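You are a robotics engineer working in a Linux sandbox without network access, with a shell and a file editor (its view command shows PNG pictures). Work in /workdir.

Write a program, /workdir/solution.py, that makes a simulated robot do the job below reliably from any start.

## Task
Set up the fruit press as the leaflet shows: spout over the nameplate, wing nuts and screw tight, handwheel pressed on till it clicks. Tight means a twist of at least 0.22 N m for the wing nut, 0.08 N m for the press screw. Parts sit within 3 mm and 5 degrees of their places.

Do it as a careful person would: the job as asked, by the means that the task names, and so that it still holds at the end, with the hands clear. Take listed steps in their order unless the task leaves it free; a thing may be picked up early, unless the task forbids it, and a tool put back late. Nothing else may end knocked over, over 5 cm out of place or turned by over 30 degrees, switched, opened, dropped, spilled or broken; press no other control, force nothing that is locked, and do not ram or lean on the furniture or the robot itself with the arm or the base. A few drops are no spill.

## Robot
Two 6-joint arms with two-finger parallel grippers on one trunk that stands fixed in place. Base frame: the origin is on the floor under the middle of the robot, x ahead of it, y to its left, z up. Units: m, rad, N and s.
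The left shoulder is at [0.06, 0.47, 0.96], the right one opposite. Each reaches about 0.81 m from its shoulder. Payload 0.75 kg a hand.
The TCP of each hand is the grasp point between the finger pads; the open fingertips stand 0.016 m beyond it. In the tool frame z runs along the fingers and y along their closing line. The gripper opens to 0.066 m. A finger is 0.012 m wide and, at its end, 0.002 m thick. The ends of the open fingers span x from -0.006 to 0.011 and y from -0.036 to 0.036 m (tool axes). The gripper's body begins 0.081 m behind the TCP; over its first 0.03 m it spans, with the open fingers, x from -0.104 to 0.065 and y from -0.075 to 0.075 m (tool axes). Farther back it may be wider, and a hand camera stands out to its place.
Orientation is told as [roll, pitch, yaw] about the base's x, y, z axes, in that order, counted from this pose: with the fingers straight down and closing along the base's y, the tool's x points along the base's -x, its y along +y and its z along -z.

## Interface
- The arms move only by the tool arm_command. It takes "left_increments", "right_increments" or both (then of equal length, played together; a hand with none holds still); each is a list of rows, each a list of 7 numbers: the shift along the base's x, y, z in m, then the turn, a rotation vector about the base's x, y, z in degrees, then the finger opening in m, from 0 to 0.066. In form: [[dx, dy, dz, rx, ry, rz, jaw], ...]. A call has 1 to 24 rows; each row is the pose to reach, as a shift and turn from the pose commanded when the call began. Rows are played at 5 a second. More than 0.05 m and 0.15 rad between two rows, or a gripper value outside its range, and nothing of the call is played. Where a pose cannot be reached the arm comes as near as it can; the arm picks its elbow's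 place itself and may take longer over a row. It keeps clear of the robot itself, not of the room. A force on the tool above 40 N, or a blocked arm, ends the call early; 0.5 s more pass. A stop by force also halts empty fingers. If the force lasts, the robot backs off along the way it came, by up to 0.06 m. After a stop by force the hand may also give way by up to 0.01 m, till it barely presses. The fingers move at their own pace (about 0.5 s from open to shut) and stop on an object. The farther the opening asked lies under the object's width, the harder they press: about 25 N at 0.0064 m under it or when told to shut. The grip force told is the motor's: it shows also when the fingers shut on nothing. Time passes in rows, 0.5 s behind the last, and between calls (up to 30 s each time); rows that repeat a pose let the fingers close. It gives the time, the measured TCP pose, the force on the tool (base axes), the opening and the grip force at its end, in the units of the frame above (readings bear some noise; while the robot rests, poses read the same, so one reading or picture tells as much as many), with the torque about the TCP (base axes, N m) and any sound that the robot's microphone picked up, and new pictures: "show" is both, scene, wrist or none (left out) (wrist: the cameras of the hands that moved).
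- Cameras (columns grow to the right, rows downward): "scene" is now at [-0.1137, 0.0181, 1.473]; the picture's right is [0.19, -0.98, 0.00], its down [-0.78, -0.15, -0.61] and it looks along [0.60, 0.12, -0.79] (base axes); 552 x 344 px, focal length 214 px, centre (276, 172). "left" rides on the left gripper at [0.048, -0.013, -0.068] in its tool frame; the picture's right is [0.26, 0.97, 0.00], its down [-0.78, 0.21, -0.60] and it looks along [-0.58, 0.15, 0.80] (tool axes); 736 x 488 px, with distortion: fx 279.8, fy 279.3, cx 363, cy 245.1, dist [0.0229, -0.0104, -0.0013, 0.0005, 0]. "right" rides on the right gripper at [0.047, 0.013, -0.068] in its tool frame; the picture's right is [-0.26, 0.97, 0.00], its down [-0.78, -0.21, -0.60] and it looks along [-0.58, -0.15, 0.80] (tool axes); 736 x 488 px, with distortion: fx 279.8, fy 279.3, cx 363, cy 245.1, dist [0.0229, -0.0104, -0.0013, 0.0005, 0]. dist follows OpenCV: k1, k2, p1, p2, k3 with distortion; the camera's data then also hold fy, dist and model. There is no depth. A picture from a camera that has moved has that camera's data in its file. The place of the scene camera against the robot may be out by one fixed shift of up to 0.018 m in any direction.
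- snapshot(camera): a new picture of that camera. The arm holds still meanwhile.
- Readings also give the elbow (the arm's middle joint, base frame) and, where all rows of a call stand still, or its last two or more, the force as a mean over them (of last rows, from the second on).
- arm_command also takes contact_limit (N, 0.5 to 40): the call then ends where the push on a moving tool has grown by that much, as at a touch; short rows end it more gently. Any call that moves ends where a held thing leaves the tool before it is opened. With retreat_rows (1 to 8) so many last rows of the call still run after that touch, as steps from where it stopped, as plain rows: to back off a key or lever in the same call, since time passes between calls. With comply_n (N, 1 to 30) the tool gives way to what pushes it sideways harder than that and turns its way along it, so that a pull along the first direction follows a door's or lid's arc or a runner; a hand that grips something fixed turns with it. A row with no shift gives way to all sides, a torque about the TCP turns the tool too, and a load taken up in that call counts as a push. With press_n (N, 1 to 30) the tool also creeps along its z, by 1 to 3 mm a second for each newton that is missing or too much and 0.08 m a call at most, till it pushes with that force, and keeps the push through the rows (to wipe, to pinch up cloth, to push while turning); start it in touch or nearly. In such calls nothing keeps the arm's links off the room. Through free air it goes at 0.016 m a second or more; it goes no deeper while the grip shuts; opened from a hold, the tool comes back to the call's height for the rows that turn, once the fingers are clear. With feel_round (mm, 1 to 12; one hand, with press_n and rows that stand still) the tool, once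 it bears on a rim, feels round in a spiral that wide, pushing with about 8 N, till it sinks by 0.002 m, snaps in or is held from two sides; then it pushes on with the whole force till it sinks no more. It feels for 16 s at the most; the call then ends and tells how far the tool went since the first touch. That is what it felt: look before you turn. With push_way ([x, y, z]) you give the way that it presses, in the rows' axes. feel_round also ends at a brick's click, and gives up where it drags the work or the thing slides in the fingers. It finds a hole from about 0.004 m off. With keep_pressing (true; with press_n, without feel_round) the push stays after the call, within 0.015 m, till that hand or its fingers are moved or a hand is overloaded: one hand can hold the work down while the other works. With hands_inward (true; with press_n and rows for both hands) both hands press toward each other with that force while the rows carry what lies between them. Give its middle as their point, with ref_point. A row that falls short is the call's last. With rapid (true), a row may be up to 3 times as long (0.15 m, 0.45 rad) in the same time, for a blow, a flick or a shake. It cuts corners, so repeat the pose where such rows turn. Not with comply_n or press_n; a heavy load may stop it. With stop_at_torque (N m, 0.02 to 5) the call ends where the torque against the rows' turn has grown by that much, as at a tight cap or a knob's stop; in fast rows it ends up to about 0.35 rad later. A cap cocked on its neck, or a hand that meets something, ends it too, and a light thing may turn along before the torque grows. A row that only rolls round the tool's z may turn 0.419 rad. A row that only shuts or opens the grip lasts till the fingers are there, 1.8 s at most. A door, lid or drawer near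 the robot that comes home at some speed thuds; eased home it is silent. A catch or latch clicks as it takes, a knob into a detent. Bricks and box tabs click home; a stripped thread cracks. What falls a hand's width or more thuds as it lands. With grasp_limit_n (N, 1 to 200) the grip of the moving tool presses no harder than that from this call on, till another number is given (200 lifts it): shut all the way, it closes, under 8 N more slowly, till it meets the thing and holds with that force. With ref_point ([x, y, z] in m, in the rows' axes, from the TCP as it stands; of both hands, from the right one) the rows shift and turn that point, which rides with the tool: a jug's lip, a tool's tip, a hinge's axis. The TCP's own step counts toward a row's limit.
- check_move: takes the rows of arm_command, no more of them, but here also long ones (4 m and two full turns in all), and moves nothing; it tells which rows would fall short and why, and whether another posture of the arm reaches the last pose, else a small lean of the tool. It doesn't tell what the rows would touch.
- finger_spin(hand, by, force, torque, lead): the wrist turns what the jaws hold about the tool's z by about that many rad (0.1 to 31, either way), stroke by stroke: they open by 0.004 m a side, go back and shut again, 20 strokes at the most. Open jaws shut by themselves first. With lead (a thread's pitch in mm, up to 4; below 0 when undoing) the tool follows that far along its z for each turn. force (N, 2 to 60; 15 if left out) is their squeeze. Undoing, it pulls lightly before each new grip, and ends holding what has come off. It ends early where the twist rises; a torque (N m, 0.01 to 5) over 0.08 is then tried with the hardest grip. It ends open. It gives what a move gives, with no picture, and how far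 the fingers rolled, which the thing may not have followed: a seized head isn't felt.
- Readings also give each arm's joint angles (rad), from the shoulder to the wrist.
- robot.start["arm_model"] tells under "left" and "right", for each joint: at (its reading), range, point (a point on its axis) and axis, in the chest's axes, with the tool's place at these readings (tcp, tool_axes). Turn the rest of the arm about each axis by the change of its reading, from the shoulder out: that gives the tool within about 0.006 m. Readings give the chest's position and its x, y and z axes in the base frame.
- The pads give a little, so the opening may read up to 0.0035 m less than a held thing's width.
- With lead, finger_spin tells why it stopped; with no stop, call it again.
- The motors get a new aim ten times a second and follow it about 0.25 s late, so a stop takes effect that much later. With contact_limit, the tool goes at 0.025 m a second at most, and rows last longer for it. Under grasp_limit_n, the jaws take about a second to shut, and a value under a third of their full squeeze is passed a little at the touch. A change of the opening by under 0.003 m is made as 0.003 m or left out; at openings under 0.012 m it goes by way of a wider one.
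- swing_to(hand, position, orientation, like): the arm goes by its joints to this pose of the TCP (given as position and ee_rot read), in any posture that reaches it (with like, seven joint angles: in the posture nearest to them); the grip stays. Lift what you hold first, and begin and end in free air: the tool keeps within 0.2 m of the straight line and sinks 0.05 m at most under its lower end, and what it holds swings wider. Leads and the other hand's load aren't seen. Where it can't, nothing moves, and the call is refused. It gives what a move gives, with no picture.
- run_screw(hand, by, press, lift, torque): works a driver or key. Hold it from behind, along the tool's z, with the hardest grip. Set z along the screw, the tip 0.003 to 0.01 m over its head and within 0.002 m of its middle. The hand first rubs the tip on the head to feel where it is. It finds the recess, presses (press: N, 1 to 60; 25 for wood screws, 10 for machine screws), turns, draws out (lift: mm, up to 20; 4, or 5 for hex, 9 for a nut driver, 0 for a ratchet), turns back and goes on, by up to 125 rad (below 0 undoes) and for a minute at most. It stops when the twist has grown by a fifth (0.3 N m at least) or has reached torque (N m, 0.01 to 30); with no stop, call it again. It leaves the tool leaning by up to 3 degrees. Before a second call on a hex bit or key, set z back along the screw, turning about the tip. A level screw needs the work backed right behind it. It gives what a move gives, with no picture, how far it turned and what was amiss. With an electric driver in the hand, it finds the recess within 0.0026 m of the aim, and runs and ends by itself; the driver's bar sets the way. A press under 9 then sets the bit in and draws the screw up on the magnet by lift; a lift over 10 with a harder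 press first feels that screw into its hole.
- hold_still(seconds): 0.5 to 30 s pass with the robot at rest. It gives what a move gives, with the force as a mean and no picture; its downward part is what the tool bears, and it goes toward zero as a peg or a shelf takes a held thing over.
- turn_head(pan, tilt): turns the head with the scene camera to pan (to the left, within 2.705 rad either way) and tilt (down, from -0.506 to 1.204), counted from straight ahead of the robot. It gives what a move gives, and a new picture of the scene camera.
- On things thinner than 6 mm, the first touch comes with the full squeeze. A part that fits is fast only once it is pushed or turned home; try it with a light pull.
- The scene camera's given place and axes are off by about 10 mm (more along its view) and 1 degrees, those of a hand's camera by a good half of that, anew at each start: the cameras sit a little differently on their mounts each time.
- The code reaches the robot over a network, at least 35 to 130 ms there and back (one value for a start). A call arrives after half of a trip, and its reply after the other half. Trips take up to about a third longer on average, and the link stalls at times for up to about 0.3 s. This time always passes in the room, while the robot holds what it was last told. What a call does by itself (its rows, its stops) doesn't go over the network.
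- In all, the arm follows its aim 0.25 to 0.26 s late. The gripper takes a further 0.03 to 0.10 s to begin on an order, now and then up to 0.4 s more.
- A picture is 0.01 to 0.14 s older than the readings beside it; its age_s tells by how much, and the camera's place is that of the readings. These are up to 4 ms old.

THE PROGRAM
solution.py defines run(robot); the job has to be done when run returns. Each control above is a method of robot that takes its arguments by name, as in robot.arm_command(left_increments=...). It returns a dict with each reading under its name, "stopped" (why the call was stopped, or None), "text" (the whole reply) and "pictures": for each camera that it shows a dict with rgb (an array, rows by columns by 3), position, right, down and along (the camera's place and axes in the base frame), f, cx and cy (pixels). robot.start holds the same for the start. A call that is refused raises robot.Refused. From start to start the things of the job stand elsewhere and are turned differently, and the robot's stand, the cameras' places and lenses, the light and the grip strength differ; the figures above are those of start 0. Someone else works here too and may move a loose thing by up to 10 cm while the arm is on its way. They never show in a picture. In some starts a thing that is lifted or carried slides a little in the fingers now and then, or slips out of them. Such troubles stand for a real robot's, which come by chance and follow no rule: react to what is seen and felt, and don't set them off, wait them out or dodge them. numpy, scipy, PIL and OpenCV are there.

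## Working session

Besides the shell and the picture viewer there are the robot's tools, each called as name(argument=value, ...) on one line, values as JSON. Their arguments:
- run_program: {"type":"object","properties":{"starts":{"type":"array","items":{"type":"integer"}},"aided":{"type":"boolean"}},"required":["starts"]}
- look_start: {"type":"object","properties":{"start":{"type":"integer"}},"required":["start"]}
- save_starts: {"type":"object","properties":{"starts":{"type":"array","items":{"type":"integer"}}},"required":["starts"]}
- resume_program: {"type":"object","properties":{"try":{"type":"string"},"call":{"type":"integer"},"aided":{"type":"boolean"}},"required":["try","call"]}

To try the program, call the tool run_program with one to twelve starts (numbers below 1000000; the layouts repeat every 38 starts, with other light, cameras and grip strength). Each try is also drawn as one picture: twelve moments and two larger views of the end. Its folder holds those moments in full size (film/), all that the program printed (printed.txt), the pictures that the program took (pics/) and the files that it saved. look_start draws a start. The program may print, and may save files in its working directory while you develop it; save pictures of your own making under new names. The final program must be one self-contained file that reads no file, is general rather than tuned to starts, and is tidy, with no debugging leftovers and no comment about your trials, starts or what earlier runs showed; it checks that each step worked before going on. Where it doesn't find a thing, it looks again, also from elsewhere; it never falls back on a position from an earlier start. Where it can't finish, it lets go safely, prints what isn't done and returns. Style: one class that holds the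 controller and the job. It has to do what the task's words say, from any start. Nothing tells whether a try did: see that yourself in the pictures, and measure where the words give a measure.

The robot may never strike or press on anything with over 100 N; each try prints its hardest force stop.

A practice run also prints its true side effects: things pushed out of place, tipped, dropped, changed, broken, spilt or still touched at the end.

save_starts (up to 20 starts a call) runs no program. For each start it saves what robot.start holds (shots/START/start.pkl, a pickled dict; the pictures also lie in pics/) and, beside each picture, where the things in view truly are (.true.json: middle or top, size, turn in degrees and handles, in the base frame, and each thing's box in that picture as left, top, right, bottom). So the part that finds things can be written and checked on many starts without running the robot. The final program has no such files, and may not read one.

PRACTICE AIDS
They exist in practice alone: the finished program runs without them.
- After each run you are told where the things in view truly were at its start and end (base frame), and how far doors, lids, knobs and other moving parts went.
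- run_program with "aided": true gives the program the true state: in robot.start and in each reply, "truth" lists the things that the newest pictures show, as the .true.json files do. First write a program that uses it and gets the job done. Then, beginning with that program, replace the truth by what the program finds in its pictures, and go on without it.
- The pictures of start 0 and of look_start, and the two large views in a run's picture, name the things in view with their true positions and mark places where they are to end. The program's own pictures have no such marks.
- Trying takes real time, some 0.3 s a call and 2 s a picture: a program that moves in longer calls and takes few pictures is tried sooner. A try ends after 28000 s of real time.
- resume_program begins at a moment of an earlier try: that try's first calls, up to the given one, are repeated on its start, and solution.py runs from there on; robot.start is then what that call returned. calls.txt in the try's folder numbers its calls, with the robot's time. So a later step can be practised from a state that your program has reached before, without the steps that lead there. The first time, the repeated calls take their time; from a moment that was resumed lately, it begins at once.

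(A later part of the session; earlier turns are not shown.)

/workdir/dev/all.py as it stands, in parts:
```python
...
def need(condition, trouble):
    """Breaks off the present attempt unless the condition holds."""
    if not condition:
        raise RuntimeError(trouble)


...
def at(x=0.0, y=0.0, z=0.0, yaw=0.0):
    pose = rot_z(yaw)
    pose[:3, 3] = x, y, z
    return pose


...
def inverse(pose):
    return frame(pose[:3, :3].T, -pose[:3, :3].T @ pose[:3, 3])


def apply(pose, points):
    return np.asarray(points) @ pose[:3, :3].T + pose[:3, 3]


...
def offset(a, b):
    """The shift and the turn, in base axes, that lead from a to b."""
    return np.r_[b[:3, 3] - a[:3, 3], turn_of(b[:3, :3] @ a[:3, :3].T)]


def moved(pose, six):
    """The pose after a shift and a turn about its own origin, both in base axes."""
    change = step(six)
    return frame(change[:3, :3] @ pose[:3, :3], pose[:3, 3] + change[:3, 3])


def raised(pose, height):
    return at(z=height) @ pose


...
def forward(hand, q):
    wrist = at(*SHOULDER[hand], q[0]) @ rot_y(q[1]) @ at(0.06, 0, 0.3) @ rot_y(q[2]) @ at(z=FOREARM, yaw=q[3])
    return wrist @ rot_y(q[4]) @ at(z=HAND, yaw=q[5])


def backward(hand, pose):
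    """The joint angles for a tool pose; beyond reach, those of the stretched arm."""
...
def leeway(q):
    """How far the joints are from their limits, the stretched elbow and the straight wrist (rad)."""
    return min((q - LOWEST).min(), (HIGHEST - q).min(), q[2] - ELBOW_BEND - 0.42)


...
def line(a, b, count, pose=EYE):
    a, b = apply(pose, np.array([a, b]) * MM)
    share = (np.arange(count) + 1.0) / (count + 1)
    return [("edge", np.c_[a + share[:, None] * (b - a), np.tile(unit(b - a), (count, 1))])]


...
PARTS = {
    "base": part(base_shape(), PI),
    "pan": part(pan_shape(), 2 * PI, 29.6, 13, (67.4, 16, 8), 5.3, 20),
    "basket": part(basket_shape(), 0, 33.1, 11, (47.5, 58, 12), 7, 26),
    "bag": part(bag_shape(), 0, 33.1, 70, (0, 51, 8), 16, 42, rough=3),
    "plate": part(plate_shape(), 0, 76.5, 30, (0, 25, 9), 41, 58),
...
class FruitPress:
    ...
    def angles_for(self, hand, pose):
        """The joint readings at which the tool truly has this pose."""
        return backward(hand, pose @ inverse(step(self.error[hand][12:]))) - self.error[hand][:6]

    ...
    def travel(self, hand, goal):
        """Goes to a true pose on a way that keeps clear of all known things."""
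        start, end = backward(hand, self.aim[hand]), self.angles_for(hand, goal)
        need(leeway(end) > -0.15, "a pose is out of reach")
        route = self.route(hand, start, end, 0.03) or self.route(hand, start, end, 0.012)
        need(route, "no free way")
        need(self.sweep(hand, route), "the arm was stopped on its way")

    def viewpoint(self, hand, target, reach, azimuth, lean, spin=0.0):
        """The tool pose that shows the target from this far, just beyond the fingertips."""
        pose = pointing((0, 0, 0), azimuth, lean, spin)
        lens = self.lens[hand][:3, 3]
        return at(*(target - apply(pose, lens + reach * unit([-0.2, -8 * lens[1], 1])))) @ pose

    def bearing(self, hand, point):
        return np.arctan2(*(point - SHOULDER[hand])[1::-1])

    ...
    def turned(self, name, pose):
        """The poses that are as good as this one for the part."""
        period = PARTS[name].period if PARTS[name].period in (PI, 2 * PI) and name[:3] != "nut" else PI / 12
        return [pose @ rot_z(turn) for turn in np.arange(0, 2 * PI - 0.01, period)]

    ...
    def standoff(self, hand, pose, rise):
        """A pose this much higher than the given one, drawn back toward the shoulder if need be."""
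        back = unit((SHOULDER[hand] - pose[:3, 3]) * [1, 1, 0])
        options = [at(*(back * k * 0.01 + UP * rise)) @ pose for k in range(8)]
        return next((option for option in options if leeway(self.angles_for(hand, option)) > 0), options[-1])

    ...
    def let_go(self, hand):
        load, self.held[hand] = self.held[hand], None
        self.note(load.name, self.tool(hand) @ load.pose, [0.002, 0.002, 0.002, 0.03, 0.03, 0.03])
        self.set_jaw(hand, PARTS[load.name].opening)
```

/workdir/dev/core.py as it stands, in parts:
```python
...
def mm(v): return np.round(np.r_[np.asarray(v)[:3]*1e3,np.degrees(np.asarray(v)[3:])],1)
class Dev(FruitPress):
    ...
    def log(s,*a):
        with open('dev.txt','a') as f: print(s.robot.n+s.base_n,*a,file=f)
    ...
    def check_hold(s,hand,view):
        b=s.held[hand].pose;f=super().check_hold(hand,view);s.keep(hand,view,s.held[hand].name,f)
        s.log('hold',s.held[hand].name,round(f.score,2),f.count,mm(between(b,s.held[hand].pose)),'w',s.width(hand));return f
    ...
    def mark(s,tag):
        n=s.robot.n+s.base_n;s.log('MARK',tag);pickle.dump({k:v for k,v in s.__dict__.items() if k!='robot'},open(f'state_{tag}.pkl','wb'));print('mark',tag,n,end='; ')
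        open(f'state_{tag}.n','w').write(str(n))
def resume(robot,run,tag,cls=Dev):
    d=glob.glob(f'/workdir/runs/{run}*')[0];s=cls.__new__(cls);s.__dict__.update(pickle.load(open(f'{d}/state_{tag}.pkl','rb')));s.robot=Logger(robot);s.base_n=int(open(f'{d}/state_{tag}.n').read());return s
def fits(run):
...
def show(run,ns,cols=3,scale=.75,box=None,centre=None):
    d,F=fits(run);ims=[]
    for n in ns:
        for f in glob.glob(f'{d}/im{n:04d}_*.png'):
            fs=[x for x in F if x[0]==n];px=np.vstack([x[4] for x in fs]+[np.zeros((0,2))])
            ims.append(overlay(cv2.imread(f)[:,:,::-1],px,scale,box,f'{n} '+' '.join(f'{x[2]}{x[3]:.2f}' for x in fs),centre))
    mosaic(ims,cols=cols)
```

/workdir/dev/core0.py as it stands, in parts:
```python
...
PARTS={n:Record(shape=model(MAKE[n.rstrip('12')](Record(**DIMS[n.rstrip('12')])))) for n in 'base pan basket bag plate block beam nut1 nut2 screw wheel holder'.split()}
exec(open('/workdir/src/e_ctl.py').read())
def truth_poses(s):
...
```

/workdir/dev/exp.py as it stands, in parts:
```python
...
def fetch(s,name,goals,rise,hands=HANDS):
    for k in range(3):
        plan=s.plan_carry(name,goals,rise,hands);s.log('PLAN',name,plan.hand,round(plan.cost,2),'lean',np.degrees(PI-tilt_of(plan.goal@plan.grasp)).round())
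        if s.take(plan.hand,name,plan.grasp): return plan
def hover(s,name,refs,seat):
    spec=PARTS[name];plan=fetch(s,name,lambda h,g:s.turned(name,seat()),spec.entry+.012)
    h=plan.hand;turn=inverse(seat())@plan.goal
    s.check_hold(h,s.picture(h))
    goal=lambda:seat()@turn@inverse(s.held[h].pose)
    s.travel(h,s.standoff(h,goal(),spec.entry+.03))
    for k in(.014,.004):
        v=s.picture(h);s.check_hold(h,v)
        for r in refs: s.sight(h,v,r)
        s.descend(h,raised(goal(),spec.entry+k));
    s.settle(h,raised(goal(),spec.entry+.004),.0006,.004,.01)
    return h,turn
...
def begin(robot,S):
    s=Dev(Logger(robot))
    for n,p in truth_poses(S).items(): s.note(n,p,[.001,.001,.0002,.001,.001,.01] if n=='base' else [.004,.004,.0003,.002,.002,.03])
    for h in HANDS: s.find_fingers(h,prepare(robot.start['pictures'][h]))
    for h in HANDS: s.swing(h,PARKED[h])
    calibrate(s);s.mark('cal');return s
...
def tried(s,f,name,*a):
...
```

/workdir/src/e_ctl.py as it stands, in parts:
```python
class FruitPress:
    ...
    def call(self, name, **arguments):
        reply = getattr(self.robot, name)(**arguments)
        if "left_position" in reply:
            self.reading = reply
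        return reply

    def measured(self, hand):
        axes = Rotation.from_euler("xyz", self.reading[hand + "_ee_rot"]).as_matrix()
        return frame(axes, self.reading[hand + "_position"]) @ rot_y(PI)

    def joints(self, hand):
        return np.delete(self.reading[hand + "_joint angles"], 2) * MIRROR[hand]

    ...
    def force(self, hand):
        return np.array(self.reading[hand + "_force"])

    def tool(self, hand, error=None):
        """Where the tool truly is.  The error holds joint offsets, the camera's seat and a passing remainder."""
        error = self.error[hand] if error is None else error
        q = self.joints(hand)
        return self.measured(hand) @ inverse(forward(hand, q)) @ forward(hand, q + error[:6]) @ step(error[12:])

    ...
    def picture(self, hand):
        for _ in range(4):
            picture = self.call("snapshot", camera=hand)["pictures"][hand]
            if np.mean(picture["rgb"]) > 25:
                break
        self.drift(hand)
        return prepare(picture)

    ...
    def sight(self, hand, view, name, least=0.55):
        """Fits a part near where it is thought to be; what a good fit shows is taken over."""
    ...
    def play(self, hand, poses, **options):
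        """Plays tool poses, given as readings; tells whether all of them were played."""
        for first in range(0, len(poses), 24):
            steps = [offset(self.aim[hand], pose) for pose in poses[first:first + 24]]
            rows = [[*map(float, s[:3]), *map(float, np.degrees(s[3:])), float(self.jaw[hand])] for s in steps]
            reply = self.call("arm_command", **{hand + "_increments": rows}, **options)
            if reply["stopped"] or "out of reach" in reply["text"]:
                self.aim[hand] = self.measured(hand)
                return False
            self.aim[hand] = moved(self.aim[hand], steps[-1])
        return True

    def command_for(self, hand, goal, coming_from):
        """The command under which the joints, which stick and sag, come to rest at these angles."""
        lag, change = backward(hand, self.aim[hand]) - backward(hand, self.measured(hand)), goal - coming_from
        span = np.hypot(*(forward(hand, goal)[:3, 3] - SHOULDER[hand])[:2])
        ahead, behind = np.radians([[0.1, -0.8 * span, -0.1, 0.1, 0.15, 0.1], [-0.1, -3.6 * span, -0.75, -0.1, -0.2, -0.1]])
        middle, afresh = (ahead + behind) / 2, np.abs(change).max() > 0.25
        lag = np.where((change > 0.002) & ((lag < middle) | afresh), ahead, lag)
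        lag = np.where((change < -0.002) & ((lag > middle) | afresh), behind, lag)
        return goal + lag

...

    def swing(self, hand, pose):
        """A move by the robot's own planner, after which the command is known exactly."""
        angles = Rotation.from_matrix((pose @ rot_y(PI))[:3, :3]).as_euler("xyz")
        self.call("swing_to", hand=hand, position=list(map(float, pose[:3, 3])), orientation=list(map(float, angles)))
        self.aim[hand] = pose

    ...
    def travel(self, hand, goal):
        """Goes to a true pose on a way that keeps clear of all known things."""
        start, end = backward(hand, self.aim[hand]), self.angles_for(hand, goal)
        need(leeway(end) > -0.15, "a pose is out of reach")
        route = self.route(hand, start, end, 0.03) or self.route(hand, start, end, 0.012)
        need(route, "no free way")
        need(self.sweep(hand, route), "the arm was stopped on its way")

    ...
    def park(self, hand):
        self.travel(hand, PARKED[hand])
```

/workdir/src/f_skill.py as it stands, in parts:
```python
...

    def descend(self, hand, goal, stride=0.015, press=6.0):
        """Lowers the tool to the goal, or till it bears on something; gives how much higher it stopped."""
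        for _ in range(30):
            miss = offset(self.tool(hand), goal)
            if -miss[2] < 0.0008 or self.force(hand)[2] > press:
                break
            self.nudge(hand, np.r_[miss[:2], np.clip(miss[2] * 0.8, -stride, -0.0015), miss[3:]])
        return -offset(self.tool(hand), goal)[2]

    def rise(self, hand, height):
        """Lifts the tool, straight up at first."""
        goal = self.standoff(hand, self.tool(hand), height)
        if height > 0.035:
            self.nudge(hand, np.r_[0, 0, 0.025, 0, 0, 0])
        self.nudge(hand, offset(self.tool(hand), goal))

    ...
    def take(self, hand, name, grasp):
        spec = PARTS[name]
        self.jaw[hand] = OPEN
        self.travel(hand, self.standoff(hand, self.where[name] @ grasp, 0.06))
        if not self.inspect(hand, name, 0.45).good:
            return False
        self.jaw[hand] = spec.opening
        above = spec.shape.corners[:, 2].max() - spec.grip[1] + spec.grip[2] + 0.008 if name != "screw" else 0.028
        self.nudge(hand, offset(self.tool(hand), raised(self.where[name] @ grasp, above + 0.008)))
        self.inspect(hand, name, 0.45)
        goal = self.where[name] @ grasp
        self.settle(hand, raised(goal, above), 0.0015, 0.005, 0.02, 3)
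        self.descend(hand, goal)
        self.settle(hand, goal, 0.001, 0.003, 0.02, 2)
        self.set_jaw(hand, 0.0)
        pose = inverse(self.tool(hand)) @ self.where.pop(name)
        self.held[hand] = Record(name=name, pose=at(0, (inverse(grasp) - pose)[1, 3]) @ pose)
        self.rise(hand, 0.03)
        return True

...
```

```bash
cd /workdir; python3 - <<'E'
p='src/e_ctl.py';s=open(p).read()
a=s.index('    def command_for(');b=s.index('    def swing(')
new='''    def lag(self, hand, q, change):
        """How far the command has to lead joints that stick and sag, as they move this way."""
        span = np.hypot(*(forward(hand, q)[:3, 3] - SHOULDER[hand])[:2])
        return np.radians(np.where(change > 0, [0.1, -0.8 * span, -0.1, 0.1, 0.15, 0.1],
                                   [-0.1, -3.6 * span, -0.75, -0.1, -0.2, -0.1]))

    def correct(self, hand, goal, share):
        """Books a share of what the joints fell short by to the command, so that the next move makes up for it."""
        short = goal - backward(hand, self.measured(hand))
        self.aim[hand] = forward(hand, backward(hand, self.aim[hand]) - share * np.clip(short, -0.04, 0.04))

    def sweep(self, hand, postures):
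        """Moves joint by joint through these postures."""
        postures = [backward(hand, self.aim[hand])] + postures
        goal, change = postures[-1], postures[-1] - postures[-2]
        postures[-1] = goal + self.lag(hand, goal, change)
        poses = [self.aim[hand]]
        for a, b in zip(postures, postures[1:]):
            for share in np.linspace(0, 1, int(np.abs(b - a).max() / 0.01) + 2):
                pose = forward(hand, a + (b - a) * share)
                way = offset(poses[-1], pose)
                if np.linalg.norm(way[:3]) > 0.03 or np.linalg.norm(way[3:]) > 0.11 or share == 1:
                    poses.append(pose)
        need(self.play(hand, poses[1:] + poses[-1:] * 2), "the arm was stopped on its way")
        self.correct(hand, goal, 0.5 * (np.abs(change) > 0.05))

    def push(self, hand, way, pace=0.015, **options):
        """Shifts and turns the command along a straight line."""
        count = int(max(np.linalg.norm(way[:3]) / pace, np.linalg.norm(way[3:]) / 0.1)) + 1
        poses = [moved(self.aim[hand], way * min(k / count, 1)) for k in range(1, count + 2)]
        return self.play(hand, poses, **options)

    def nudge(self, hand, way, care=FINE, learn=0.4, pace=0.015):
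        """Shifts and turns the tool itself.  A way that is short beside the care spares the stickiest joints."""
        now = self.measured(hand)
        q = backward(hand, now)
        rates = np.array([offset(now, forward(hand, q + 1e-5 * e)) for e in np.eye(6)]).T / 1e-5 / care[:, None]
        ease = np.radians([1, 0.25, 0.7, 1, 1, 1]) * max(1, np.abs(way / care).max() / 3) ** 2
        weight = rates.T @ rates
        change = np.linalg.solve(weight + np.diag(ease**-2), weight @ (backward(hand, moved(now, way)) - q))
        moving = np.abs(change) > np.radians([0.03, 0.15, 0.08, 0.08, 0.06, 0.1])
        command = np.where(moving, q + change + self.lag(hand, q + change, change), backward(hand, self.aim[hand]))
        need(self.push(hand, offset(self.aim[hand], forward(hand, command)), pace), "the hand was stopped")
        self.correct(hand, q + change, learn * moving)

    def settle(self, hand, goal, care=FINE, tries=6):
        """Corrects the command till the tool rests at the goal, within the care."""
        for left in range(tries, -1, -1):
            miss = offset(self.tool(hand), goal)
            there = np.hypot(*miss[:2]) < care[0] and (np.abs(miss) < care).all()
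            if there or not left:
                return there
            need(np.linalg.norm(miss[:3]) < 0.12, "the hand is far from its place")
            self.nudge(hand, miss, care)

'''
s=s[:a]+new+s[b:]
s=s.replace('''        need(self.sweep(hand, route), "the arm was stopped on its way")''','''        self.sweep(hand, route)''')
s=s.replace('''                self.aim[hand] = self.measured(hand)
                return False''','''                self.lose_aim(hand)
                return False''')
s=s.replace('''    def lag(self''','''    def lose_aim(self, hand):
        """After the robot has changed the command by itself, takes the one that holds the arm where it is."""
        q = backward(hand, self.measured(hand))
        self.aim[hand] = forward(hand, q + (self.lag(hand, q, 1) + self.lag(hand, q, -1)) / 2)

    def lag(self''')
open(p,'w').write(s)
p='src/d_const.py';s=open(p).read()
s+='''FINE = np.array([0.0007, 0.0007, 0.003, 0.015, 0.015, 0.008])
FAIR = np.array([0.0015, 0.0015, 0.004, 0.025, 0.025, 0.025])
'''
s=s.replace('\n\nFINE','\nFINE')
open(p,'w').write(s)
p='src/f_skill.py';s=open(p).read()
a=s.index('    def descend(');b=s.index('    def rise(')
s=s[:a]+'''    def descend(self, hand, goal, stride=0.015, press=6.0):
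        """Lowers the tool to the goal, or till it bears on something; gives how much higher it stopped."""
        for _ in range(20):
            miss = offset(self.tool(hand), goal)
            if -miss[2] < 0.0008 or self.force(hand)[2] > press:
                break
            self.nudge(hand, np.r_[miss[:2], np.clip(miss[2] * 0.8, -stride, -0.0015), miss[3:]], FINE * [1, 1, 0.3, 1, 1, 1])
        return -offset(self.tool(hand), goal)[2]

'''+s[b:]
s=s.replace("self.settle(hand, raised(goal, above), 0.0015, 0.005, 0.02, 3)","self.settle(hand, raised(goal, above), FAIR, 3)").replace("self.settle(hand, goal, 0.001, 0.003, 0.02, 2)","self.settle(hand, goal, FAIR, 2)")
open(p,'w').write(s)
p='dev/exp.py';s=open(p).read()
s=s.replace("s.settle(h,raised(goal(),spec.entry+.004),.0006,.004,.01)","s.settle(h,raised(goal(),spec.entry+.004))")
open(p,'w').write(s)
E
cat src/d_const.py; cat > solution.py <<'E'
import sys; sys.path.insert(0,'/workdir/dev')
from exp import *
def run(robot):
    s=begin(robot,18)
    for n,r in(('pan',['base']),('basket',['base','pan']),('bag',['base','basket']),('plate',['base','basket']),('block',['base','plate'])): tried(s,put,n,r)
    s.h,s.turn=tried(s,hover,'beam',['base'],lambda:s.where['base']@at(z=PARTS['beam'].seat));s.mark('bh')
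E
python3 -c "
import sys; sys.path.insert(0,'/workdir/dev')
from exp import *"
```

```text
PARKED = {hand: pointing((0.3, SHOULDER[hand][1], 1.08), 0.0, 0.2) for hand in HANDS}
PLATFORM = (0.2, 0.84)
ARM_DOUBT = np.r_[np.full(6, 0.028), 0.003, 0.003, 0.007, np.full(3, 0.005), np.full(3, 0.001), np.full(3, 0.003)]

FINE = np.array([0.0007, 0.0007, 0.003, 0.015, 0.015, 0.008])
FAIR = np.array([0.0015, 0.0015, 0.004, 0.025, 0.025, 0.025])
```

run_program(starts=[56,94,132], aided=true)

```text
start 56: the program ran to its end; ended at 352 s after 250 calls; force stops 0; side effects: press beam is still touched; picture: runs/018_start56/film.png
truly, at the start (base frame, m): press base middle [0.426, -0.032, 0.833], turned -95.0 degrees; juice pan middle [0.551, 0.318, 0.752], turned 83.0 degrees; slatted basket middle [0.321, -0.402, 0.775], turned 116.0 degrees; apple pulp bag middle [0.491, -0.27, 0.77], turned -98.0 degrees; pressing plate middle [0.364, 0.401, 0.763], turned -83.0 degrees; thrust block middle [0.279, 0.267, 0.753], turned 10.0 degrees; press beam middle [0.28, -0.022, 0.752], turned -94.0 degrees; wing nut middle [0.431, 0.173, 0.75], turned -161.0 degrees; wing nut middle [0.335, 0.144, 0.75], turned -70.0 degrees; press screw middle [0.549, -0.436, 0.751], turned 102.0 degrees; handwheel middle [0.313, -0.225, 0.75], turned -46.0 degrees; fruit press leaflet middle [0.707, -0.029, 0.873], turned -91.0 degrees; screw holder middle [0.396, -0.275, 0.765], turned -90.0 degrees
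truly, at the end (base frame, m): press base middle [0.426, -0.032, 0.833], turned -95.0 degrees; juice pan middle [0.412, -0.032, 0.782], turned -94.0 degrees; slatted basket middle [0.427, -0.032, 0.809], turned -142.0 degrees; pressing plate middle [0.428, -0.033, 0.839], turned -155.0 degrees; thrust block middle [0.427, -0.032, 0.865], turned 69.0 degrees; press beam middle [0.427, -0.032, 0.941], turned -95.0 degrees; wing nut middle [0.335, 0.144, 0.75], turned -70.0 degrees; press screw middle [0.549, -0.436, 0.751], turned 102.0 degrees; handwheel middle [0.313, -0.225, 0.75], turned -46.0 degrees; fruit press leaflet middle [0.707, -0.029, 0.873], turned -91.0 degrees; screw holder middle [0.396, -0.275, 0.765], turned -90.0 degrees
mark cal 21; mark pan 54; mark basket 90; mark bag 134; trouble plate the arm was stopped on its way
mark plate 189; mark block 227; mark bh 250;

start 94: the program ran to its end; ended at 314 s after 230 calls; force stops 0; side effects: press beam is still touched; picture: runs/018_start94/film.png
truly, at the start (base frame, m): press base middle [0.426, -0.032, 0.833], turned -95.0 degrees; juice pan middle [0.551, 0.318, 0.752], turned 83.0 degrees; slatted basket middle [0.321, -0.402, 0.775], turned 116.0 degrees; apple pulp bag middle [0.491, -0.27, 0.77], turned -98.0 degrees; pressing plate middle [0.364, 0.401, 0.763], turned -83.0 degrees; thrust block middle [0.279, 0.267, 0.753], turned 10.0 degrees; press beam middle [0.28, -0.022, 0.752], turned -94.0 degrees; wing nut middle [0.431, 0.173, 0.75], turned -161.0 degrees; wing nut middle [0.335, 0.144, 0.75], turned -70.0 degrees; press screw middle [0.549, -0.436, 0.751], turned 102.0 degrees; handwheel middle [0.313, -0.225, 0.75], turned -46.0 degrees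; screw holder middle [0.396, -0.275, 0.765], turned -90.0 degrees; fruit press leaflet middle [0.707, -0.029, 0.873], turned -91.0 degrees
truly, at the end (base frame, m): press base middle [0.426, -0.032, 0.833], turned -95.0 degrees; juice pan middle [0.412, -0.032, 0.782], turned -95.0 degrees; slatted basket middle [0.426, -0.033, 0.809], turned -155.0 degrees; pressing plate middle [0.427, -0.033, 0.839], turned -170.0 degrees; thrust block middle [0.426, -0.032, 0.865], turned 69.0 degrees; press beam middle [0.427, -0.032, 0.941], turned -95.0 degrees; wing nut middle [0.431, 0.173, 0.75], turned -161.0 degrees; wing nut middle [0.335, 0.144, 0.75], turned -70.0 degrees; press screw middle [0.549, -0.436, 0.751], turned 102.0 degrees; handwheel middle [0.313, -0.225, 0.75], turned -46.0 degrees; fruit press leaflet middle [0.707, -0.029, 0.873], turned -91.0 degrees; screw holder middle [0.396, -0.275, 0.765], turned -90.0 degrees
mark cal 21; mark pan 58; mark basket 91; mark bag 135; mark plate 175; mark block 208; mark bh 230;

start 132: the program crashed; ended at 303 s after 221 calls; force stops 0; side effects: none; picture: runs/018_start132/film.png
truly, at the start (base frame, m): press base middle [0.426, -0.032, 0.833], turned -95.0 degrees; juice pan middle [0.551, 0.318, 0.752], turned 83.0 degrees; slatted basket middle [0.321, -0.402, 0.775], turned 116.0 degrees; apple pulp bag middle [0.491, -0.269, 0.77], turned -98.0 degrees; pressing plate middle [0.364, 0.401, 0.763], turned -83.0 degrees; thrust block middle [0.279, 0.267, 0.753], turned 10.0 degrees; press beam middle [0.28, -0.022, 0.752], turned -94.0 degrees; wing nut middle [0.431, 0.173, 0.75], turned -161.0 degrees; wing nut middle [0.335, 0.144, 0.75], turned -70.0 degrees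; press screw middle [0.549, -0.436, 0.751], turned 102.0 degrees; handwheel middle [0.313, -0.225, 0.75], turned -46.0 degrees; screw holder middle [0.396, -0.275, 0.765], turned -90.0 degrees; fruit press leaflet middle [0.707, -0.028, 0.873], turned -91.0 degrees
truly, at the end (base frame, m): press base middle [0.426, -0.032, 0.833], turned -95.0 degrees; juice pan middle [0.412, -0.03, 0.782], turned -94.0 degrees; slatted basket middle [0.427, -0.034, 0.809], turned -155.0 degrees; apple pulp bag middle [0.428, -0.032, 0.804], turned -111.0 degrees; pressing plate middle [0.427, -0.033, 0.839], turned -171.0 degrees; thrust block middle [0.427, -0.033, 0.865], turned 70.0 degrees; press beam middle [0.3, -0.012, 0.752], turned -95.0 degrees; wing nut middle [0.335, 0.144, 0.75], turned -70.0 degrees; press screw middle [0.549, -0.436, 0.751], turned 102.0 degrees; handwheel middle [0.313, -0.225, 0.75], turned -46.0 degrees; screw holder middle [0.396, -0.275, 0.765], turned -90.0 degrees
mark cal 21; mark pan 59; mark basket 95; mark bag 132; mark plate 172; mark block 204; trouble beam the arm was stopped on its way
Traceback (most recent call last):
  File "solution.py", line 6, in run
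    s.h,s.turn=tried(s,hover,'beam',['base'],lambda:s.where['base']@at(z=PARTS['beam'].seat));s.mark('bh')
               ~~~~~^^^^^^^^^^^^^^^^^^^^^^^^^^^^^^^^^^^^^^^^^^^^^^^^^^^^^^^^^^^^^^^^^^^^^^^^^
  File "/workdir/dev/exp.py", line 47, in tried
    try: return f(s,name,*a)
                ~^^^^^^^^^^^
  File "/workdir/dev/exp.py", line 16, in hover
    spec=PARTS[name];plan=fetch(s,name,lambda h,g:s.turned(name,seat()),spec.entry+.012)
                          ~~~~~^^^^^^^^^^^^^^^^^^^^^^^^^^^^^^^^^^^^^^^^^^^^^^^^^^^^^^^^^
  File "/workdir/dev/exp.py", line 13, in fetch
    plan=s.plan_carry(name,goals,rise,hands);s.log('PLAN',name,plan.hand,round(plan.cost,2),'lean',np.degrees(PI-tilt_of(plan.goal@plan.grasp)).round())
                                                               ^^^^^^^^^
AttributeError: 'NoneType' object has no attribute 'hand'
```

```bash
cd /workdir; for d in runs/018*; do echo $d; grep "SEATED\|TROUBLE\|CHEAT\|before\|False\|descend" $d/dev.txt | cut -c1-150 | sed 's/  */ /g'; done
```

```text
runs/018_start132
30 descend 4 [-0.4 0. 0.6 0.2 0.2 0.2] [ 1.1 -0.2 1. ]
42 descend 6 [ 0.1 -0.7 0.6 0.2 0.3 -0. ] [ 0.9 -0.3 -0.6]
49 descend 6 [ 0.3 0. 0.2 -0.4 -0.2 0.1] [ 1.6 -2.3 -1.1]
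53 descend 4 [ 0.1 0.2 0.6 -0.1 -0.1 0.2] [-1.6 3.6 2.5]
54 before release [-0.2 0.3 -0.6 0.1 -0.8 0.1]
58 SEATED pan [-1. 0.7 -0.6 0.1 -0. 0.3]
66 settle False 3 [ 0.7 0.7 11.5 0.1 -0.4 0.3] -> [ 0.7 -0.2 8.5 0.1 -0.2 0.2]
71 descend 5 [-0.2 0.3 0.5 0.1 -0.2 -0.2] [ 0.4 -0.3 2.2]
77 sight right base 0.83 18 0.5 False [0. 0. 0.]
80 descend 3 [ 0.1 -0.2 -0.3 0. -0.3 0.2] [ 0.1 0.4 -0.2]
81 sight right base 0.75 20 0.6 False [0. 0. 0.]
83 descend 2 [-0.3 -0.8 0.2 -0. 0.2 0.1] [-0.6 -1.3 -0.2]
89 descend 3 [-0.2 -0.3 2.6 0.2 -0.3 0. ] [-1.3 -0.1 8.6]
90 before release [ 0.2 1. 0.2 0.6 -0. 0.1]
94 SEATED basket [-0.1 0.3 0.1 -0.1 0.2 0.1]
102 settle False 3 [ 1.1 0.3 10. -0.2 -0.5 0.5] -> [ 0.4 -0.2 5.3 -0. -0.4 0.3]
105 descend 3 [-0.6 -0.9 0.1 0. 0.1 -0. ] [ 0.3 -0.5 1.9]
111 descend 1 [ 0.3 -0. -1.5 -0.5 0.4 0.1] [ 6.2 7.9 -1. ]
113 descend 1 [-0.2 -0.2 -0.1 -0.4 0.5 0.1] [ 5.5 7.5 -1.7]
126 descend 13 [ 2.6 -0. 3.3 0.3 -0.2 -0.1] [2. 2.2 7.5]
127 before release [-0.9 1.7 1.4 -0.2 0.8 -0. ]
131 SEATED bag [-0.1 1. -0.3 -1.5 0. -0. ]
139 settle False 3 [-0.1 -0.9 13. -0.9 0.2 0. ] -> [-0.2 -0. 9.2 -1. 0.1 -0.1]
144 descend 5 [-0.2 0.1 0.5 -0.4 0.5 0. ] [ 0.2 -0.4 0.8]
152 descend 2 [-0.4 0.7 -0.5 -0.1 -0.1 -0.3] [ 1.7 -1.3 1.1]
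155 descend 2 [-0.5 0.9 -0.3 -0.2 -0. -0.1] [ 1.3 -1.4 0.1]
166 descend 10 [ 0.6 -1. 1.4 -0.6 -0.3 -0. ] [ 2.6 -4.3 8. ]
167 before release [-1. 1.8 -0.5 0.8 0.5 -0. ]
171 SEATED plate [-0.4 1.3 -0.3 0.2 0.1 -0. ]
179 settle False 3 [ 0. 0.4 10.1 0.2 -0.4 -0.2] -> [ 2. -0.4 8.8 0.1 -1.1 -0.1]
183 descend 4 [ 0.5 0.7 0.5 0.3 -0.2 0.1] [1.4 0.8 1.4]
190 descend 2 [-1.2 -0.3 -0.1 -0.1 -0.3 0.2] [ 0.6 -0.8 1.8]
192 descend 1 [-0.7 1. -2.5 0.2 0.3 0.1] [-2.4 2.1 0. ]
198 descend 5 [ 0.6 0.3 0.9 -0.3 -0.1 -0.2] [ 1.3 -0.9 6.3]
199 before release [ 0.3 -0.5 -0.9 -0.1 0.2 -0.2]
203 SEATED block [ 0. -0.6 -0.4 0.5 -0.2 -0.2]
211 settle False 3 [ 0.7 1.7 10.5 0.4 -0.1 0.1] -> [-0.3 -0.2 5.1 0.3 -0. -0.1]
214 descend 3 [-0.2 -0. 0.4 0.2 0. 0.1] [0.1 0.2 1.6]
218 TROUBLE beam the arm was stopped on its way
runs/018_start56
30 descend 2 [-1.8 -0.5 0.5 0.1 0.4 0.1] [-2. 0.6 0.3]
37 sight left base 0.79 19 0.4 False [0. 0. 0.]
42 descend 5 [-0.7 0.2 -0.7 0.1 0.2 -0.2] [ 1.6 -2.7 -1.4]
43 sight left base 0.88 17 0.5 False [0. 0. 0.]
45 descend 2 [-0.5 0.7 -1.5 0.1 -0.1 0.2] [-0.3 -0.1 -1. ]
48 descend 2 [ 0.4 0.1 3.8 -0.1 -0.1 -0. ] [-1.2 2.8 8.2]
49 before release [ 0. 0.2 1.8 -0.1 -0.2 -0.2]
53 SEATED pan [ 0.2 0.9 -0.1 -0. -0.3 0.6]
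56 sight right basket 0.08 164 1.4 False [0. 0. 0.]
57 CHEAT basket
64 settle False 3 [ 1.6 -1.2 10.4 -0.1 -0.7 -0.4] -> [ 0.3 -0.8 7.1 -0.2 -0.2 -0.3]
68 descend 4 [ 0.2 0.1 0.3 0.2 -0.4 0. ] [1. 0.3 1.2]
76 descend 2 [-0.7 0.1 0.6 -0.2 -0. 0.1] [-0.4 -0.2 0. ]
77 sight right base 0.83 23 0.5 False [0. 0. 0.]
79 descend 2 [-0.6 -1.3 -1.2 -0.2 0.3 0.1] [-0.6 -1.4 -0.2]
84 descend 3 [ 0.3 0.9 1.7 -0.1 0. -0.2] [-0.5 -1.1 6.4]
85 before release [-0.3 -0.4 0.1 0. -0.1 -0.2]
89 SEATED basket [ 0.1 -0.2 0.2 0. 0.3 -0.2]
97 settle False 3 [ 0.9 0.4 11.3 -0.1 -0.3 -0. ] -> [-0.1 0.1 5.7 -0.1 -0.2 -0. ]
101 descend 4 [-1.1 -0.4 -0.8 -0.1 -0. 0.1] [-1. -0.7 7.5]
112 descend 6 [-1.1 -1.1 -5.5 -0.3 0.4 0.1] [ 6.7 7.5 -2.2]
115 descend 2 [-1.1 -1.6 -3.2 -0.2 0.2 0.1] [-3.3 -3.6 -2.4]
128 descend 11 [ 0.3 1. 4.4 0.2 -0.2 0.2] [-1.2 -0.2 7.4]
129 before release [-1.3 -0. 1.8 -1.3 0.7 0.2]
133 SEATED bag [-0.5 -0.9 0.5 -1.9 -0.3 0.2]
141 settle False 3 [ 0.8 0.9 13. -0.8 -0.1 0.1] -> [-0.1 -1.3 7.8 -1.2 -0.2 -0.6]
146 descend 5 [-0. -0.5 0.5 -0.3 0. 0.4] [-1.4 0. 2.1]
150 TROUBLE plate the arm was stopped on its way
160 settle False 3 [ 0.3 0. 15.1 -0.6 -0.2 -0.1] -> [-0.6 -0.2 7. -0.6 0. -0.2]
164 descend 4 [ 0.3 0.3 0.8 -0.1 0.1 0.1] [0.4 0.7 2.4]
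170 descend 1 [-1.3 0.4 0.1 0.3 0.4 -0.1] [-1.6 1.8 0.2]
174 descend 3 [-0.6 0.8 -3.2 0.3 0.2 -0.1] [ 2.1 -1.8 1.4]
183 descend 8 [ 0.9 -0.6 1.2 -0.2 -0.3 0. ] [ 0.7 -2.1 8.7]
184 before release [-0.4 1.2 -0.5 0.2 -0.1 -0. ]
188 SEATED plate [-0.3 1. -0.1 0.1 0. -0. ]
196 settle False 3 [ 0.8 -0.4 10.9 0.2 -0.3 -0.4] -> [-0.6 0.8 7.7 0.5 -0.7 -0.2]
201 descend 5 [ 0.4 0.6 -0.6 0.2 -0.4 0. ] [0.8 0.7 1.4]
208 descend 2 [-1.8 0.6 -2.6 -0.1 0.3 -0.1] [ 1.2 -2.8 1.2]
211 descend 2 [-1.1 0.2 0.3 -0.3 0.1 -0.1] [0.1 0.8 0.3]
221 descend 7 [ 0.5 -0.2 1.1 -0.4 -0.3 -0. ] [ 0.4 -2. 6.9]
222 before release [-0.1 -0.7 -0.8 0.1 -0. -0. ]
226 SEATED block [-0.1 -0.3 -0.5 0.7 -0.3 -0. ]
234 settle False 3 [ 3. 1.1 9.7 0.3 -0.5 0.3] -> [ 0.7 0.2 5.3 0.5 -0.4 -0.1]
238 descend 4 [ 0.1 -0.1 0.4 0.2 0. 0.3] [0.2 0.5 0.6]
243 sight right base 1.0 20 0.4 False [0. 0. 0.]
244 descend 1 [ 0.9 0.3 -1.9 -0.8 0.6 -0.4] [ 7.8 7.3 -1.6]
245 sight right base 0.99 17 0.3 False [0. 0. 0.]
246 descend 1 [ 0.5 0.6 -0.1 -0.6 0.6 0.1] [ 6.1 7.1 -2.3]
runs/018_start94
28 settle False 3 [ 0.5 0.2 8.7 -0.4 -0.2 -0.1] -> [-0.2 0.2 4.4 -0.4 -0.2 -0.1]
31 descend 3 [-1. -1.7 -0.2 0.1 -0.3 0. ] [ 2.1 -1.2 1.2]
33 settle False 2 [-1. -1.7 -0.2 0.1 -0.3 0. ] -> [-1.8 0. -2.1 0.1 -0.2 -0.1]
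39 sight left base 0.95 19 0.9 False [0. 0. 0.]
42 descend 3 [ 0.3 1.2 -1.1 0.1 0.1 0. ] [ 1.2 -3. -1.3]
43 sight left base 0.76 17 0.8 False [0. 0. 0.]
46 descend 3 [ 0.5 0.8 0.4 -0.2 0.1 -0.2] [ 1.5 -1.5 -0.3]
51 descend 3 [-0.5 -0.9 4.5 -0.3 -0.2 0.2] [-6.7 8.5 6.1]
52 before release [ 0.9 -0.3 3. -0.1 -0.8 0.2]
56 SEATED pan [ 0.2 0.1 -0.4 0.3 -0.4 0.2]
65 settle False 3 [ 1.8 0.1 11.4 0.3 -0.7 -0.1] -> [ 0.5 -0.5 7.5 0.3 -0.7 -0.1]
70 descend 5 [ 0.5 -0.3 0.4 -0.2 -0.4 0.3] [2.5 0.5 2.5]
77 descend 1 [-1.2 -0.3 -1.2 -0.4 0.1 -0. ] [ 1.5 1.6 -0.1]
82 descend 4 [-0.5 -0.2 -2.1 0. 0.2 0.4] [ 2.1 0.6 -0.2]
85 descend 3 [-0.1 -0.2 1.4 0.1 -0.1 0.2] [1. 0.9 8.1]
86 before release [-0.4 0.4 -0.6 0.4 0.3 0.2]
90 SEATED basket [ 0.2 1. -0.2 0.5 0.4 0.2]
98 settle False 3 [ 2.4 -1.6 9.9 -0.1 -0.6 0.1] -> [ 0.7 0. 5.3 -0.2 -0.4 0.1]
106 descend 8 [ 0.2 -0. 0.7 -0.1 -0.1 -0. ] [-0.1 0.5 1.2]
114 descend 3 [ 0.4 -0.7 -1. -0.1 -0.1 0.1] [ 1.7 1.1 -0.7]
117 descend 2 [ 0.1 -0.3 -2.4 -0. -0. 0.1] [ 0.1 -0.1 -0.4]
129 descend 12 [ 0.9 1.2 3.1 0.3 0. -0.2] [0.3 0.6 7. ]
130 before release [-1.6 0.4 0.4 -0.8 0.4 -0.2]
134 SEATED bag [-0.8 -0.4 -0.2 -2. -0.5 -0.2]
142 settle False 3 [ 0.3 -0.6 13.3 -0.8 -0.2 0. ] -> [-0.9 -0.2 8. -0.7 0.1 -0.3]
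147 descend 5 [-0.1 -0.5 0.5 -0.5 -0.1 -0.1] [ 0.6 -0.8 1. ]
153 sight left basket 0.46 24 0.3 False [0. 0. 0.]
156 descend 3 [-0.5 0.2 0.7 -0.4 -0.3 -0.2] [-0.2 -0.2 0.2]
159 descend 2 [-0.2 1.5 -2.6 0.2 0.1 -0.1] [ 2.2 -3.1 0.9]
169 descend 9 [ 0.2 -1. 1.6 -0.4 -0. -0.1] [ 0.6 -1.1 7.7]
170 before release [-0.1 1.6 -0.3 0.7 0.2 -0.1]
174 SEATED plate [ 0.1 1.7 -0.4 0.1 0.1 -0.1]
182 settle False 3 [-0.3 0. 10. 0. -0.6 -0.4] -> [-0. 0.2 8.4 0.2 -0.7 0.1]
186 descend 4 [ 0.7 0.7 0. 0.1 -0.4 -0.1] [-0.4 0.6 0.8]
193 descend 2 [-1.5 0.7 -0.2 0.1 0.2 0.1] [ 1.5 -0.2 0.4]
195 descend 1 [-1. -0. -0.3 0. 0.1 -0.1] [ 1.8 -0.9 0.6]
202 descend 6 [-0. -0.3 1.2 -0.2 -0.1 0. ] [-0.1 -0.3 6.1]
203 before release [-0.4 -0.1 -0.6 0.1 0.2 -0. ]
207 SEATED block [-0.1 0.2 -0.4 0.5 -0.5 -0. ]
215 settle False 3 [ 1.3 0.8 10.8 0.3 -0.2 0.2] -> [ 0.3 -0.5 5. 0.1 -0.2 0.2]
218 descend 3 [-0.2 0.2 0.2 0.1 0.1 0.2] [-1.6 -2.4 1.4]
223 sight right base 0.94 18 0.4 False [0. 0. 0.]
227 descend 4 [-0.5 0.2 -1.2 -0.3 0.5 0.2] [ 5.8 7.3 -2. ]
228 sight right base 1.0 14 0.6 False [0. 0. 0.]
229 descend 1 [ 0.6 -1.3 -3.2 -0.6 0.1 -0.3] [ 7.5 6.6 -2.3]
```

```bash
cd /workdir; python3 - <<'E'
p='src/e_ctl.py';s=open(p).read()
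s=s.replace("max(1, np.abs(way / care).max() / 3) ** 2","max(1, np.abs(way / care).max() / 2, abs(way[2] / care[2]) * 2) ** 2")
open(p,'w').write(s)
p='dev/core.py';s=open(p).read()
s=s.replace("d=glob.glob(f'/workdir/runs/{run}*')[0];s=cls.__new__","d=glob.glob(f'/workdir/runs/{run}*')[0];s=cls.__new__")
open(p,'w').write(s)
E
cat >> dev/exp.py <<'E'
def say(r): return [l for l in r['text'].split('\n') if not l.startswith(('left_','right_','clock','chest','head','right j','left j'))]
def feel(s,h,press,mmr,rows=2,**k):
    t=s.reading['clock'];b=s.tool(h);r=s.call('arm_command',**{h+'_increments':[[0,0,0,0,0,0,float(s.jaw[h])]]*rows},press_n=press,push_way=[0,0,-1],**({'feel_round':mmr} if mmr else {}),**k);s.lose_aim(h)
    s.log('FEEL',round(r['clock']-t,1),'s',mm(offset(b,s.tool(h))),s.force(h),say(r));return r
E
cat > solution.py <<'E'
import sys; sys.path.insert(0,'/workdir/dev')
from exp import *
def run(robot):
    s=resume(robot,'018_start94','bh');h=s.h;spec=PARTS['beam']
    goal=lambda:s.where['base']@at(z=spec.seat)@s.turn@inverse(s.held[h].pose)
    for off in((.002,0),(0,-.002),(-.0015,.0015),(0,0),(0,0)):
        s.settle(h,at(*off,spec.entry+.003)@goal())
        s.descend(h,at(*off,spec.entry-.008)@goal(),.003,4)
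        s.log('AT',mm(offset(goal(),s.tool(h))))
        if offset(goal(),s.tool(h))[2]>.033:
            feel(s,h,8,4);s.log('AT',mm(offset(goal(),s.tool(h))))
        s.check_hold(h,s.picture(h))
        if off==(0,0) and offset(goal(),s.tool(h))[2]<.033: break
        s.rise(h,spec.entry+.004-offset(goal(),s.tool(h))[2])
    for k in range(6):
        s.descend(h,raised(goal(),-.002),.007);s.log('AT',mm(offset(goal(),s.tool(h))))
        if offset(goal(),s.tool(h))[2]<.002: break
        feel(s,h,10,3)
    s.let_go(h);s.rise(h,.07);v=s.picture(h);s.sight(h,v,'base');s.sight(h,v,'beam');s.park(h);s.mark('beam')
E
```

```text
(no output)
```

resume_program(try="runs/018_start94", call=230, aided=true)

```text
start 94: the program ran to its end; ended at 386 s after 64 calls; force stops 0; side effects: none; picture: runs/019_start94/film.png
truly, at the start (base frame, m): press base middle [0.426, -0.032, 0.833], turned -95.0 degrees; juice pan middle [0.551, 0.318, 0.752], turned 83.0 degrees; slatted basket middle [0.321, -0.402, 0.775], turned 116.0 degrees; apple pulp bag middle [0.491, -0.27, 0.77], turned -98.0 degrees; pressing plate middle [0.364, 0.401, 0.763], turned -83.0 degrees; thrust block middle [0.279, 0.267, 0.753], turned 10.0 degrees; press beam middle [0.28, -0.022, 0.752], turned -94.0 degrees; wing nut middle [0.431, 0.173, 0.75], turned -161.0 degrees; wing nut middle [0.335, 0.144, 0.75], turned -70.0 degrees; press screw middle [0.549, -0.436, 0.751], turned 102.0 degrees; handwheel middle [0.313, -0.225, 0.75], turned -46.0 degrees; screw holder middle [0.396, -0.275, 0.765], turned -90.0 degrees; fruit press leaflet middle [0.707, -0.029, 0.873], turned -91.0 degrees
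truly, at the end (base frame, m): press base middle [0.426, -0.032, 0.833], turned -95.0 degrees; juice pan middle [0.412, -0.032, 0.782], turned -95.0 degrees; slatted basket middle [0.426, -0.033, 0.809], turned -155.0 degrees; apple pulp bag middle [0.428, -0.032, 0.804], turned -111.0 degrees; pressing plate middle [0.426, -0.033, 0.839], turned -170.0 degrees; thrust block middle [0.426, -0.033, 0.865], turned 69.0 degrees; press beam middle [0.427, -0.032, 0.902], turned -95.0 degrees; wing nut middle [0.431, 0.173, 0.75], turned -161.0 degrees; wing nut middle [0.335, 0.144, 0.75], turned -70.0 degrees; press screw middle [0.549, -0.436, 0.751], turned 102.0 degrees; handwheel middle [0.313, -0.225, 0.75], turned -46.0 degrees; screw holder middle [0.396, -0.275, 0.765], turned -90.0 degrees
mark beam 294;
```

```bash
cd /workdir; cat runs/019*/dev.txt | cut -c1-420 | sed 's/  */ /g'
```

```text
232 settle True 2 [-2.1 -0.1 -1.2 -0.3 0. 0.1] -> [-0.6 0.1 -0.2 -0.2 -0.3 -0.1]
238 descend 6 [ 1.1 0.4 6.7 0.4 -0.4 -0.2] [ 0.7 -1.7 7. ]
238 AT [ 3.1 0.4 35.7 0.4 -0.4 -0.2]
239 STOP arm_command stopped in row 2 (right hand): it sank and bears again, or is held from two sides; the commanded pose is now the measured one ['the right tool went since the first touch: [-0.0044, -0.002, -0.036]', 'stopped in row 2 (right hand): it sank and bears again, or is held from two sides; the commanded pose is now the measured one']
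239 FEEL 7.1 s [ -4.6 -2. -35.9 1.9 -0.4 0.1] [-0.1 -1.5 -3.6] ['the right tool went since the first touch: [-0.0044, -0.002, -0.036]', 'stopped in row 2 (right hand): it sank and bears again, or is held from two sides; the commanded pose is now the measured one']
239 AT [-1.5 -1.6 -0.3 2.2 -0.8 -0. ]
240 hold beam 0.83 132 [ 0.1 0.1 -0.1 0. -2.2 0. ] w 0.0317
248 settle False 6 [ -3.1 1.3 -10.3 -0.7 0.4 -0.9] -> [-0.9 1. 1.9 -0.1 -0. 0.6]
259 descend 11 [-0.5 0.8 0.7 0.1 -0. -0. ] [ 0.8 3.2 -1.7]
259 AT [-0.5 -1.2 29.7 0.1 -0. -0. ]
260 hold beam 0.83 155 [-0.5 -0.3 -0.9 -1.3 -5.3 -0.3] w 0.0317
267 settle False 6 [ 0.1 -0. -1.6 -5.3 2. -0.3] -> [ 0.5 -0.8 0.6 -0.1 0. -0.1]
274 descend 7 [-0.2 -1.4 0.6 0.2 0.1 -0. ] [ 0.7 1.1 -1.7]
274 AT [-1.7 0.1 29.6 0.2 0.1 -0. ]
275 hold beam 0.84 153 [ 0.2 -0.1 0. -0.1 -0.3 0. ] w 0.0317
277 settle True 1 [-1.8 -0.5 -2.4 -0.4 0.6 -0.1] -> [-0.1 -0.2 -0.8 -0.3 0.1 -0. ]
282 descend 5 [-1.2 -0.4 -0.3 0.1 0.1 0.1] [-1.4 -0.6 -3.6]
282 AT [-1.2 -0.4 28.7 0.1 0.1 0.1]
283 hold beam 0.86 153 [-0. 0. -0. -0. -0.3 0. ] w 0.0317
289 descend 6 [ 0.2 0.8 1.8 0.3 -0.2 0. ] [1.9 1.6 8. ]
289 AT [ 0.2 0.8 -0.2 0.3 -0.2 0. ]
293 sight right base 0.86 70 1.1 True [-0.6 -0.4 0.9]
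293 sight right beam 0.89 136 0.7 True [ 0. -1. -0.8]
294 MARK beam
```

```bash
cd /workdir; cat >> dev/exp.py <<'E'
def watch(s,h,target,far=.14,lean=1.0,daz=0):
    for l in(lean,lean+.2,lean-.2,lean-.4):
        P=s.viewpoint(h,target,far,s.bearing(h,target)+daz,l)
        if leeway(s.angles_for(h,P))>0: break
    s.travel(h,P)
E
cat > solution.py <<'E'
import sys; sys.path.insert(0,'/workdir/dev')
from exp import *
def run(robot):
    s=resume(robot,'019','beam');name='nut1';spec=PARTS[name]
    seat=lambda:s.where['base']@at(-.1,0,spec.seat)
    plan=fetch(s,name,lambda h,g:s.turned(name,seat()),spec.entry+.012,('left',))
    h=plan.hand;turn=inverse(seat())@plan.goal
    s.check_hold(h,s.picture(h))
    goal=lambda:seat()@turn@inverse(s.held[h].pose)
    s.travel(h,s.standoff(h,goal(),spec.entry+.03))
    for k in(.014,.004):
        v=s.picture(h);s.check_hold(h,v)
        for r in('base','beam'): s.sight(h,v,r)
        s.descend(h,raised(goal(),spec.entry+k))
    s.settle(h,raised(goal(),spec.entry+.003));s.h=h;s.turn=turn
    watch(s,'right',apply(seat(),[0,0,.02]),.17,.9);s.picture('right');s.mark('nh')
    s.descend(h,raised(goal(),-.002),.003,5);s.log('AT',mm(offset(goal(),s.tool(h))),s.joints(h));s.picture('right');s.check_hold(h,s.picture(h));s.mark('nd')
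E
```

```text
(no output)
```

resume_program(try="runs/019_start94", call=294, aided=true)

```text
start 94: the program ran to its end; ended at 423 s after 32 calls; force stops 0; side effects: press nut1 is still touched; picture: runs/020_start94/film.png
truly, at the start (base frame, m): press base middle [0.426, -0.032, 0.833], turned -95.0 degrees; juice pan middle [0.551, 0.318, 0.752], turned 83.0 degrees; slatted basket middle [0.321, -0.402, 0.775], turned 116.0 degrees; apple pulp bag middle [0.491, -0.27, 0.77], turned -98.0 degrees; pressing plate middle [0.364, 0.401, 0.763], turned -83.0 degrees; thrust block middle [0.279, 0.267, 0.753], turned 10.0 degrees; press beam middle [0.28, -0.022, 0.752], turned -94.0 degrees; wing nut middle [0.431, 0.173, 0.75], turned -161.0 degrees; wing nut middle [0.335, 0.144, 0.75], turned -70.0 degrees; press screw middle [0.549, -0.436, 0.751], turned 102.0 degrees; handwheel middle [0.313, -0.225, 0.75], turned -46.0 degrees; screw holder middle [0.396, -0.275, 0.765], turned -90.0 degrees; fruit press leaflet middle [0.707, -0.029, 0.873], turned -91.0 degrees
truly, at the end (base frame, m): press base middle [0.426, -0.032, 0.833], turned -95.0 degrees; juice pan middle [0.412, -0.032, 0.782], turned -95.0 degrees; slatted basket middle [0.426, -0.033, 0.809], turned -155.0 degrees; apple pulp bag middle [0.428, -0.032, 0.804], turned -111.0 degrees; pressing plate middle [0.426, -0.033, 0.839], turned -170.0 degrees; thrust block middle [0.426, -0.033, 0.865], turned 69.0 degrees; press beam middle [0.427, -0.032, 0.902], turned -95.0 degrees; wing nut middle [0.434, 0.067, 0.923], turned 115.0 degrees; wing nut middle [0.335, 0.144, 0.75], turned -70.0 degrees; press screw middle [0.549, -0.436, 0.751],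 turned 102.0 degrees; handwheel middle [0.313, -0.225, 0.75], turned -46.0 degrees; fruit press leaflet middle [0.707, -0.029, 0.873], turned -91.0 degrees; screw holder middle [0.396, -0.275, 0.765], turned -90.0 degrees
mark nh 315; mark nd 326;
```

```bash
cd /workdir; cat runs/020*/dev.txt | cut -c1-420 | sed 's/  */ /g'; ls runs/020*/im*; python3 - <<'E'
import sys; sys.path.insert(0,'/workdir/dev')
from core import *
ns=sorted(int(os.path.basename(f)[2:6]) for f in glob.glob('/workdir/runs/020*/im*'))
show('020',ns[-6:],3,.9)
E
```

```text
294 PLAN nut1 left 1.36 lean 6.0
296 sight left nut1 0.84 99 0.6 True [ 0.9 -0.9 -0.5]
298 sight left nut1 0.85 96 0.6 True [ 0.3 -0.3 -0.1]
300 settle True 2 [ 0.9 -1.1 8.9 -0.1 -0. 0.1] -> [-0.5 0.4 -1.1 0.3 0.3 0.2]
303 descend 3 [ 0.8 0.3 0. 0. -0.2 0.2] [ 1.9 -1.5 6.1]
303 settle True 0 [ 0.8 0.3 0. 0. -0.2 0.2] -> [ 0.8 0.3 0. 0. -0.2 0.2]
306 hold nut1 0.75 76 [-0.5 -0.1 -0.1 0.1 -0.1 0. ] w 0.0166
308 hold nut1 0.79 77 [ 0.1 -0.2 0. -0.8 0.1 0.1] w 0.0166
308 sight left base 0.97 118 0.9 True [-0.3 0.1 0.8]
308 sight left beam 0.84 35 0.6 True [ 0. -0.4 0.2]
311 descend 3 [-0.1 -0.4 -0.4 0.2 0.1 0.1] [-5.6 3.9 -2.4]
312 hold nut1 0.81 76 [-0.1 0. -0. 0.1 0.2 0.1] w 0.0166
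312 sight left base 0.85 106 1.2 True [-0.5 -0.3 0.3]
312 sight left beam 0.87 32 0.3 True [ 0.1 -0. 0.1]
313 descend 1 [ 0.5 -0.2 0.7 -0.1 -0. -0.2] [-0.1 0.7 0.9]
313 settle True 0 [ 0.5 -0.2 1.7 -0.1 -0. -0.2] -> [ 0.5 -0.2 1.7 -0.1 -0. -0.2]
315 MARK nh
324 descend 9 [ 0.3 -0. 8. -0.3 -0.1 -0.1] [ 2.8 -2.1 6.9]
324 AT [ 0.3 -0. 6. -0.3 -0.1 -0.1] [-0.792 0.681 0.976 -0.058 1.41 0.382]
326 hold nut1 0.9 60 [-0.2 0.1 -0.1 0.4 0.1 -0. ] w 0.0166
326 MARK nd
runs/020_start94/im0002_left.png
runs/020_start94/im0004_left.png
runs/020_start94/im0012_left.png
runs/020_start94/im0014_left.png
runs/020_start94/im0018_left.png
runs/020_start94/im0021_right.png
runs/020_start94/im0031_right.png
runs/020_start94/im0032_left.png
```

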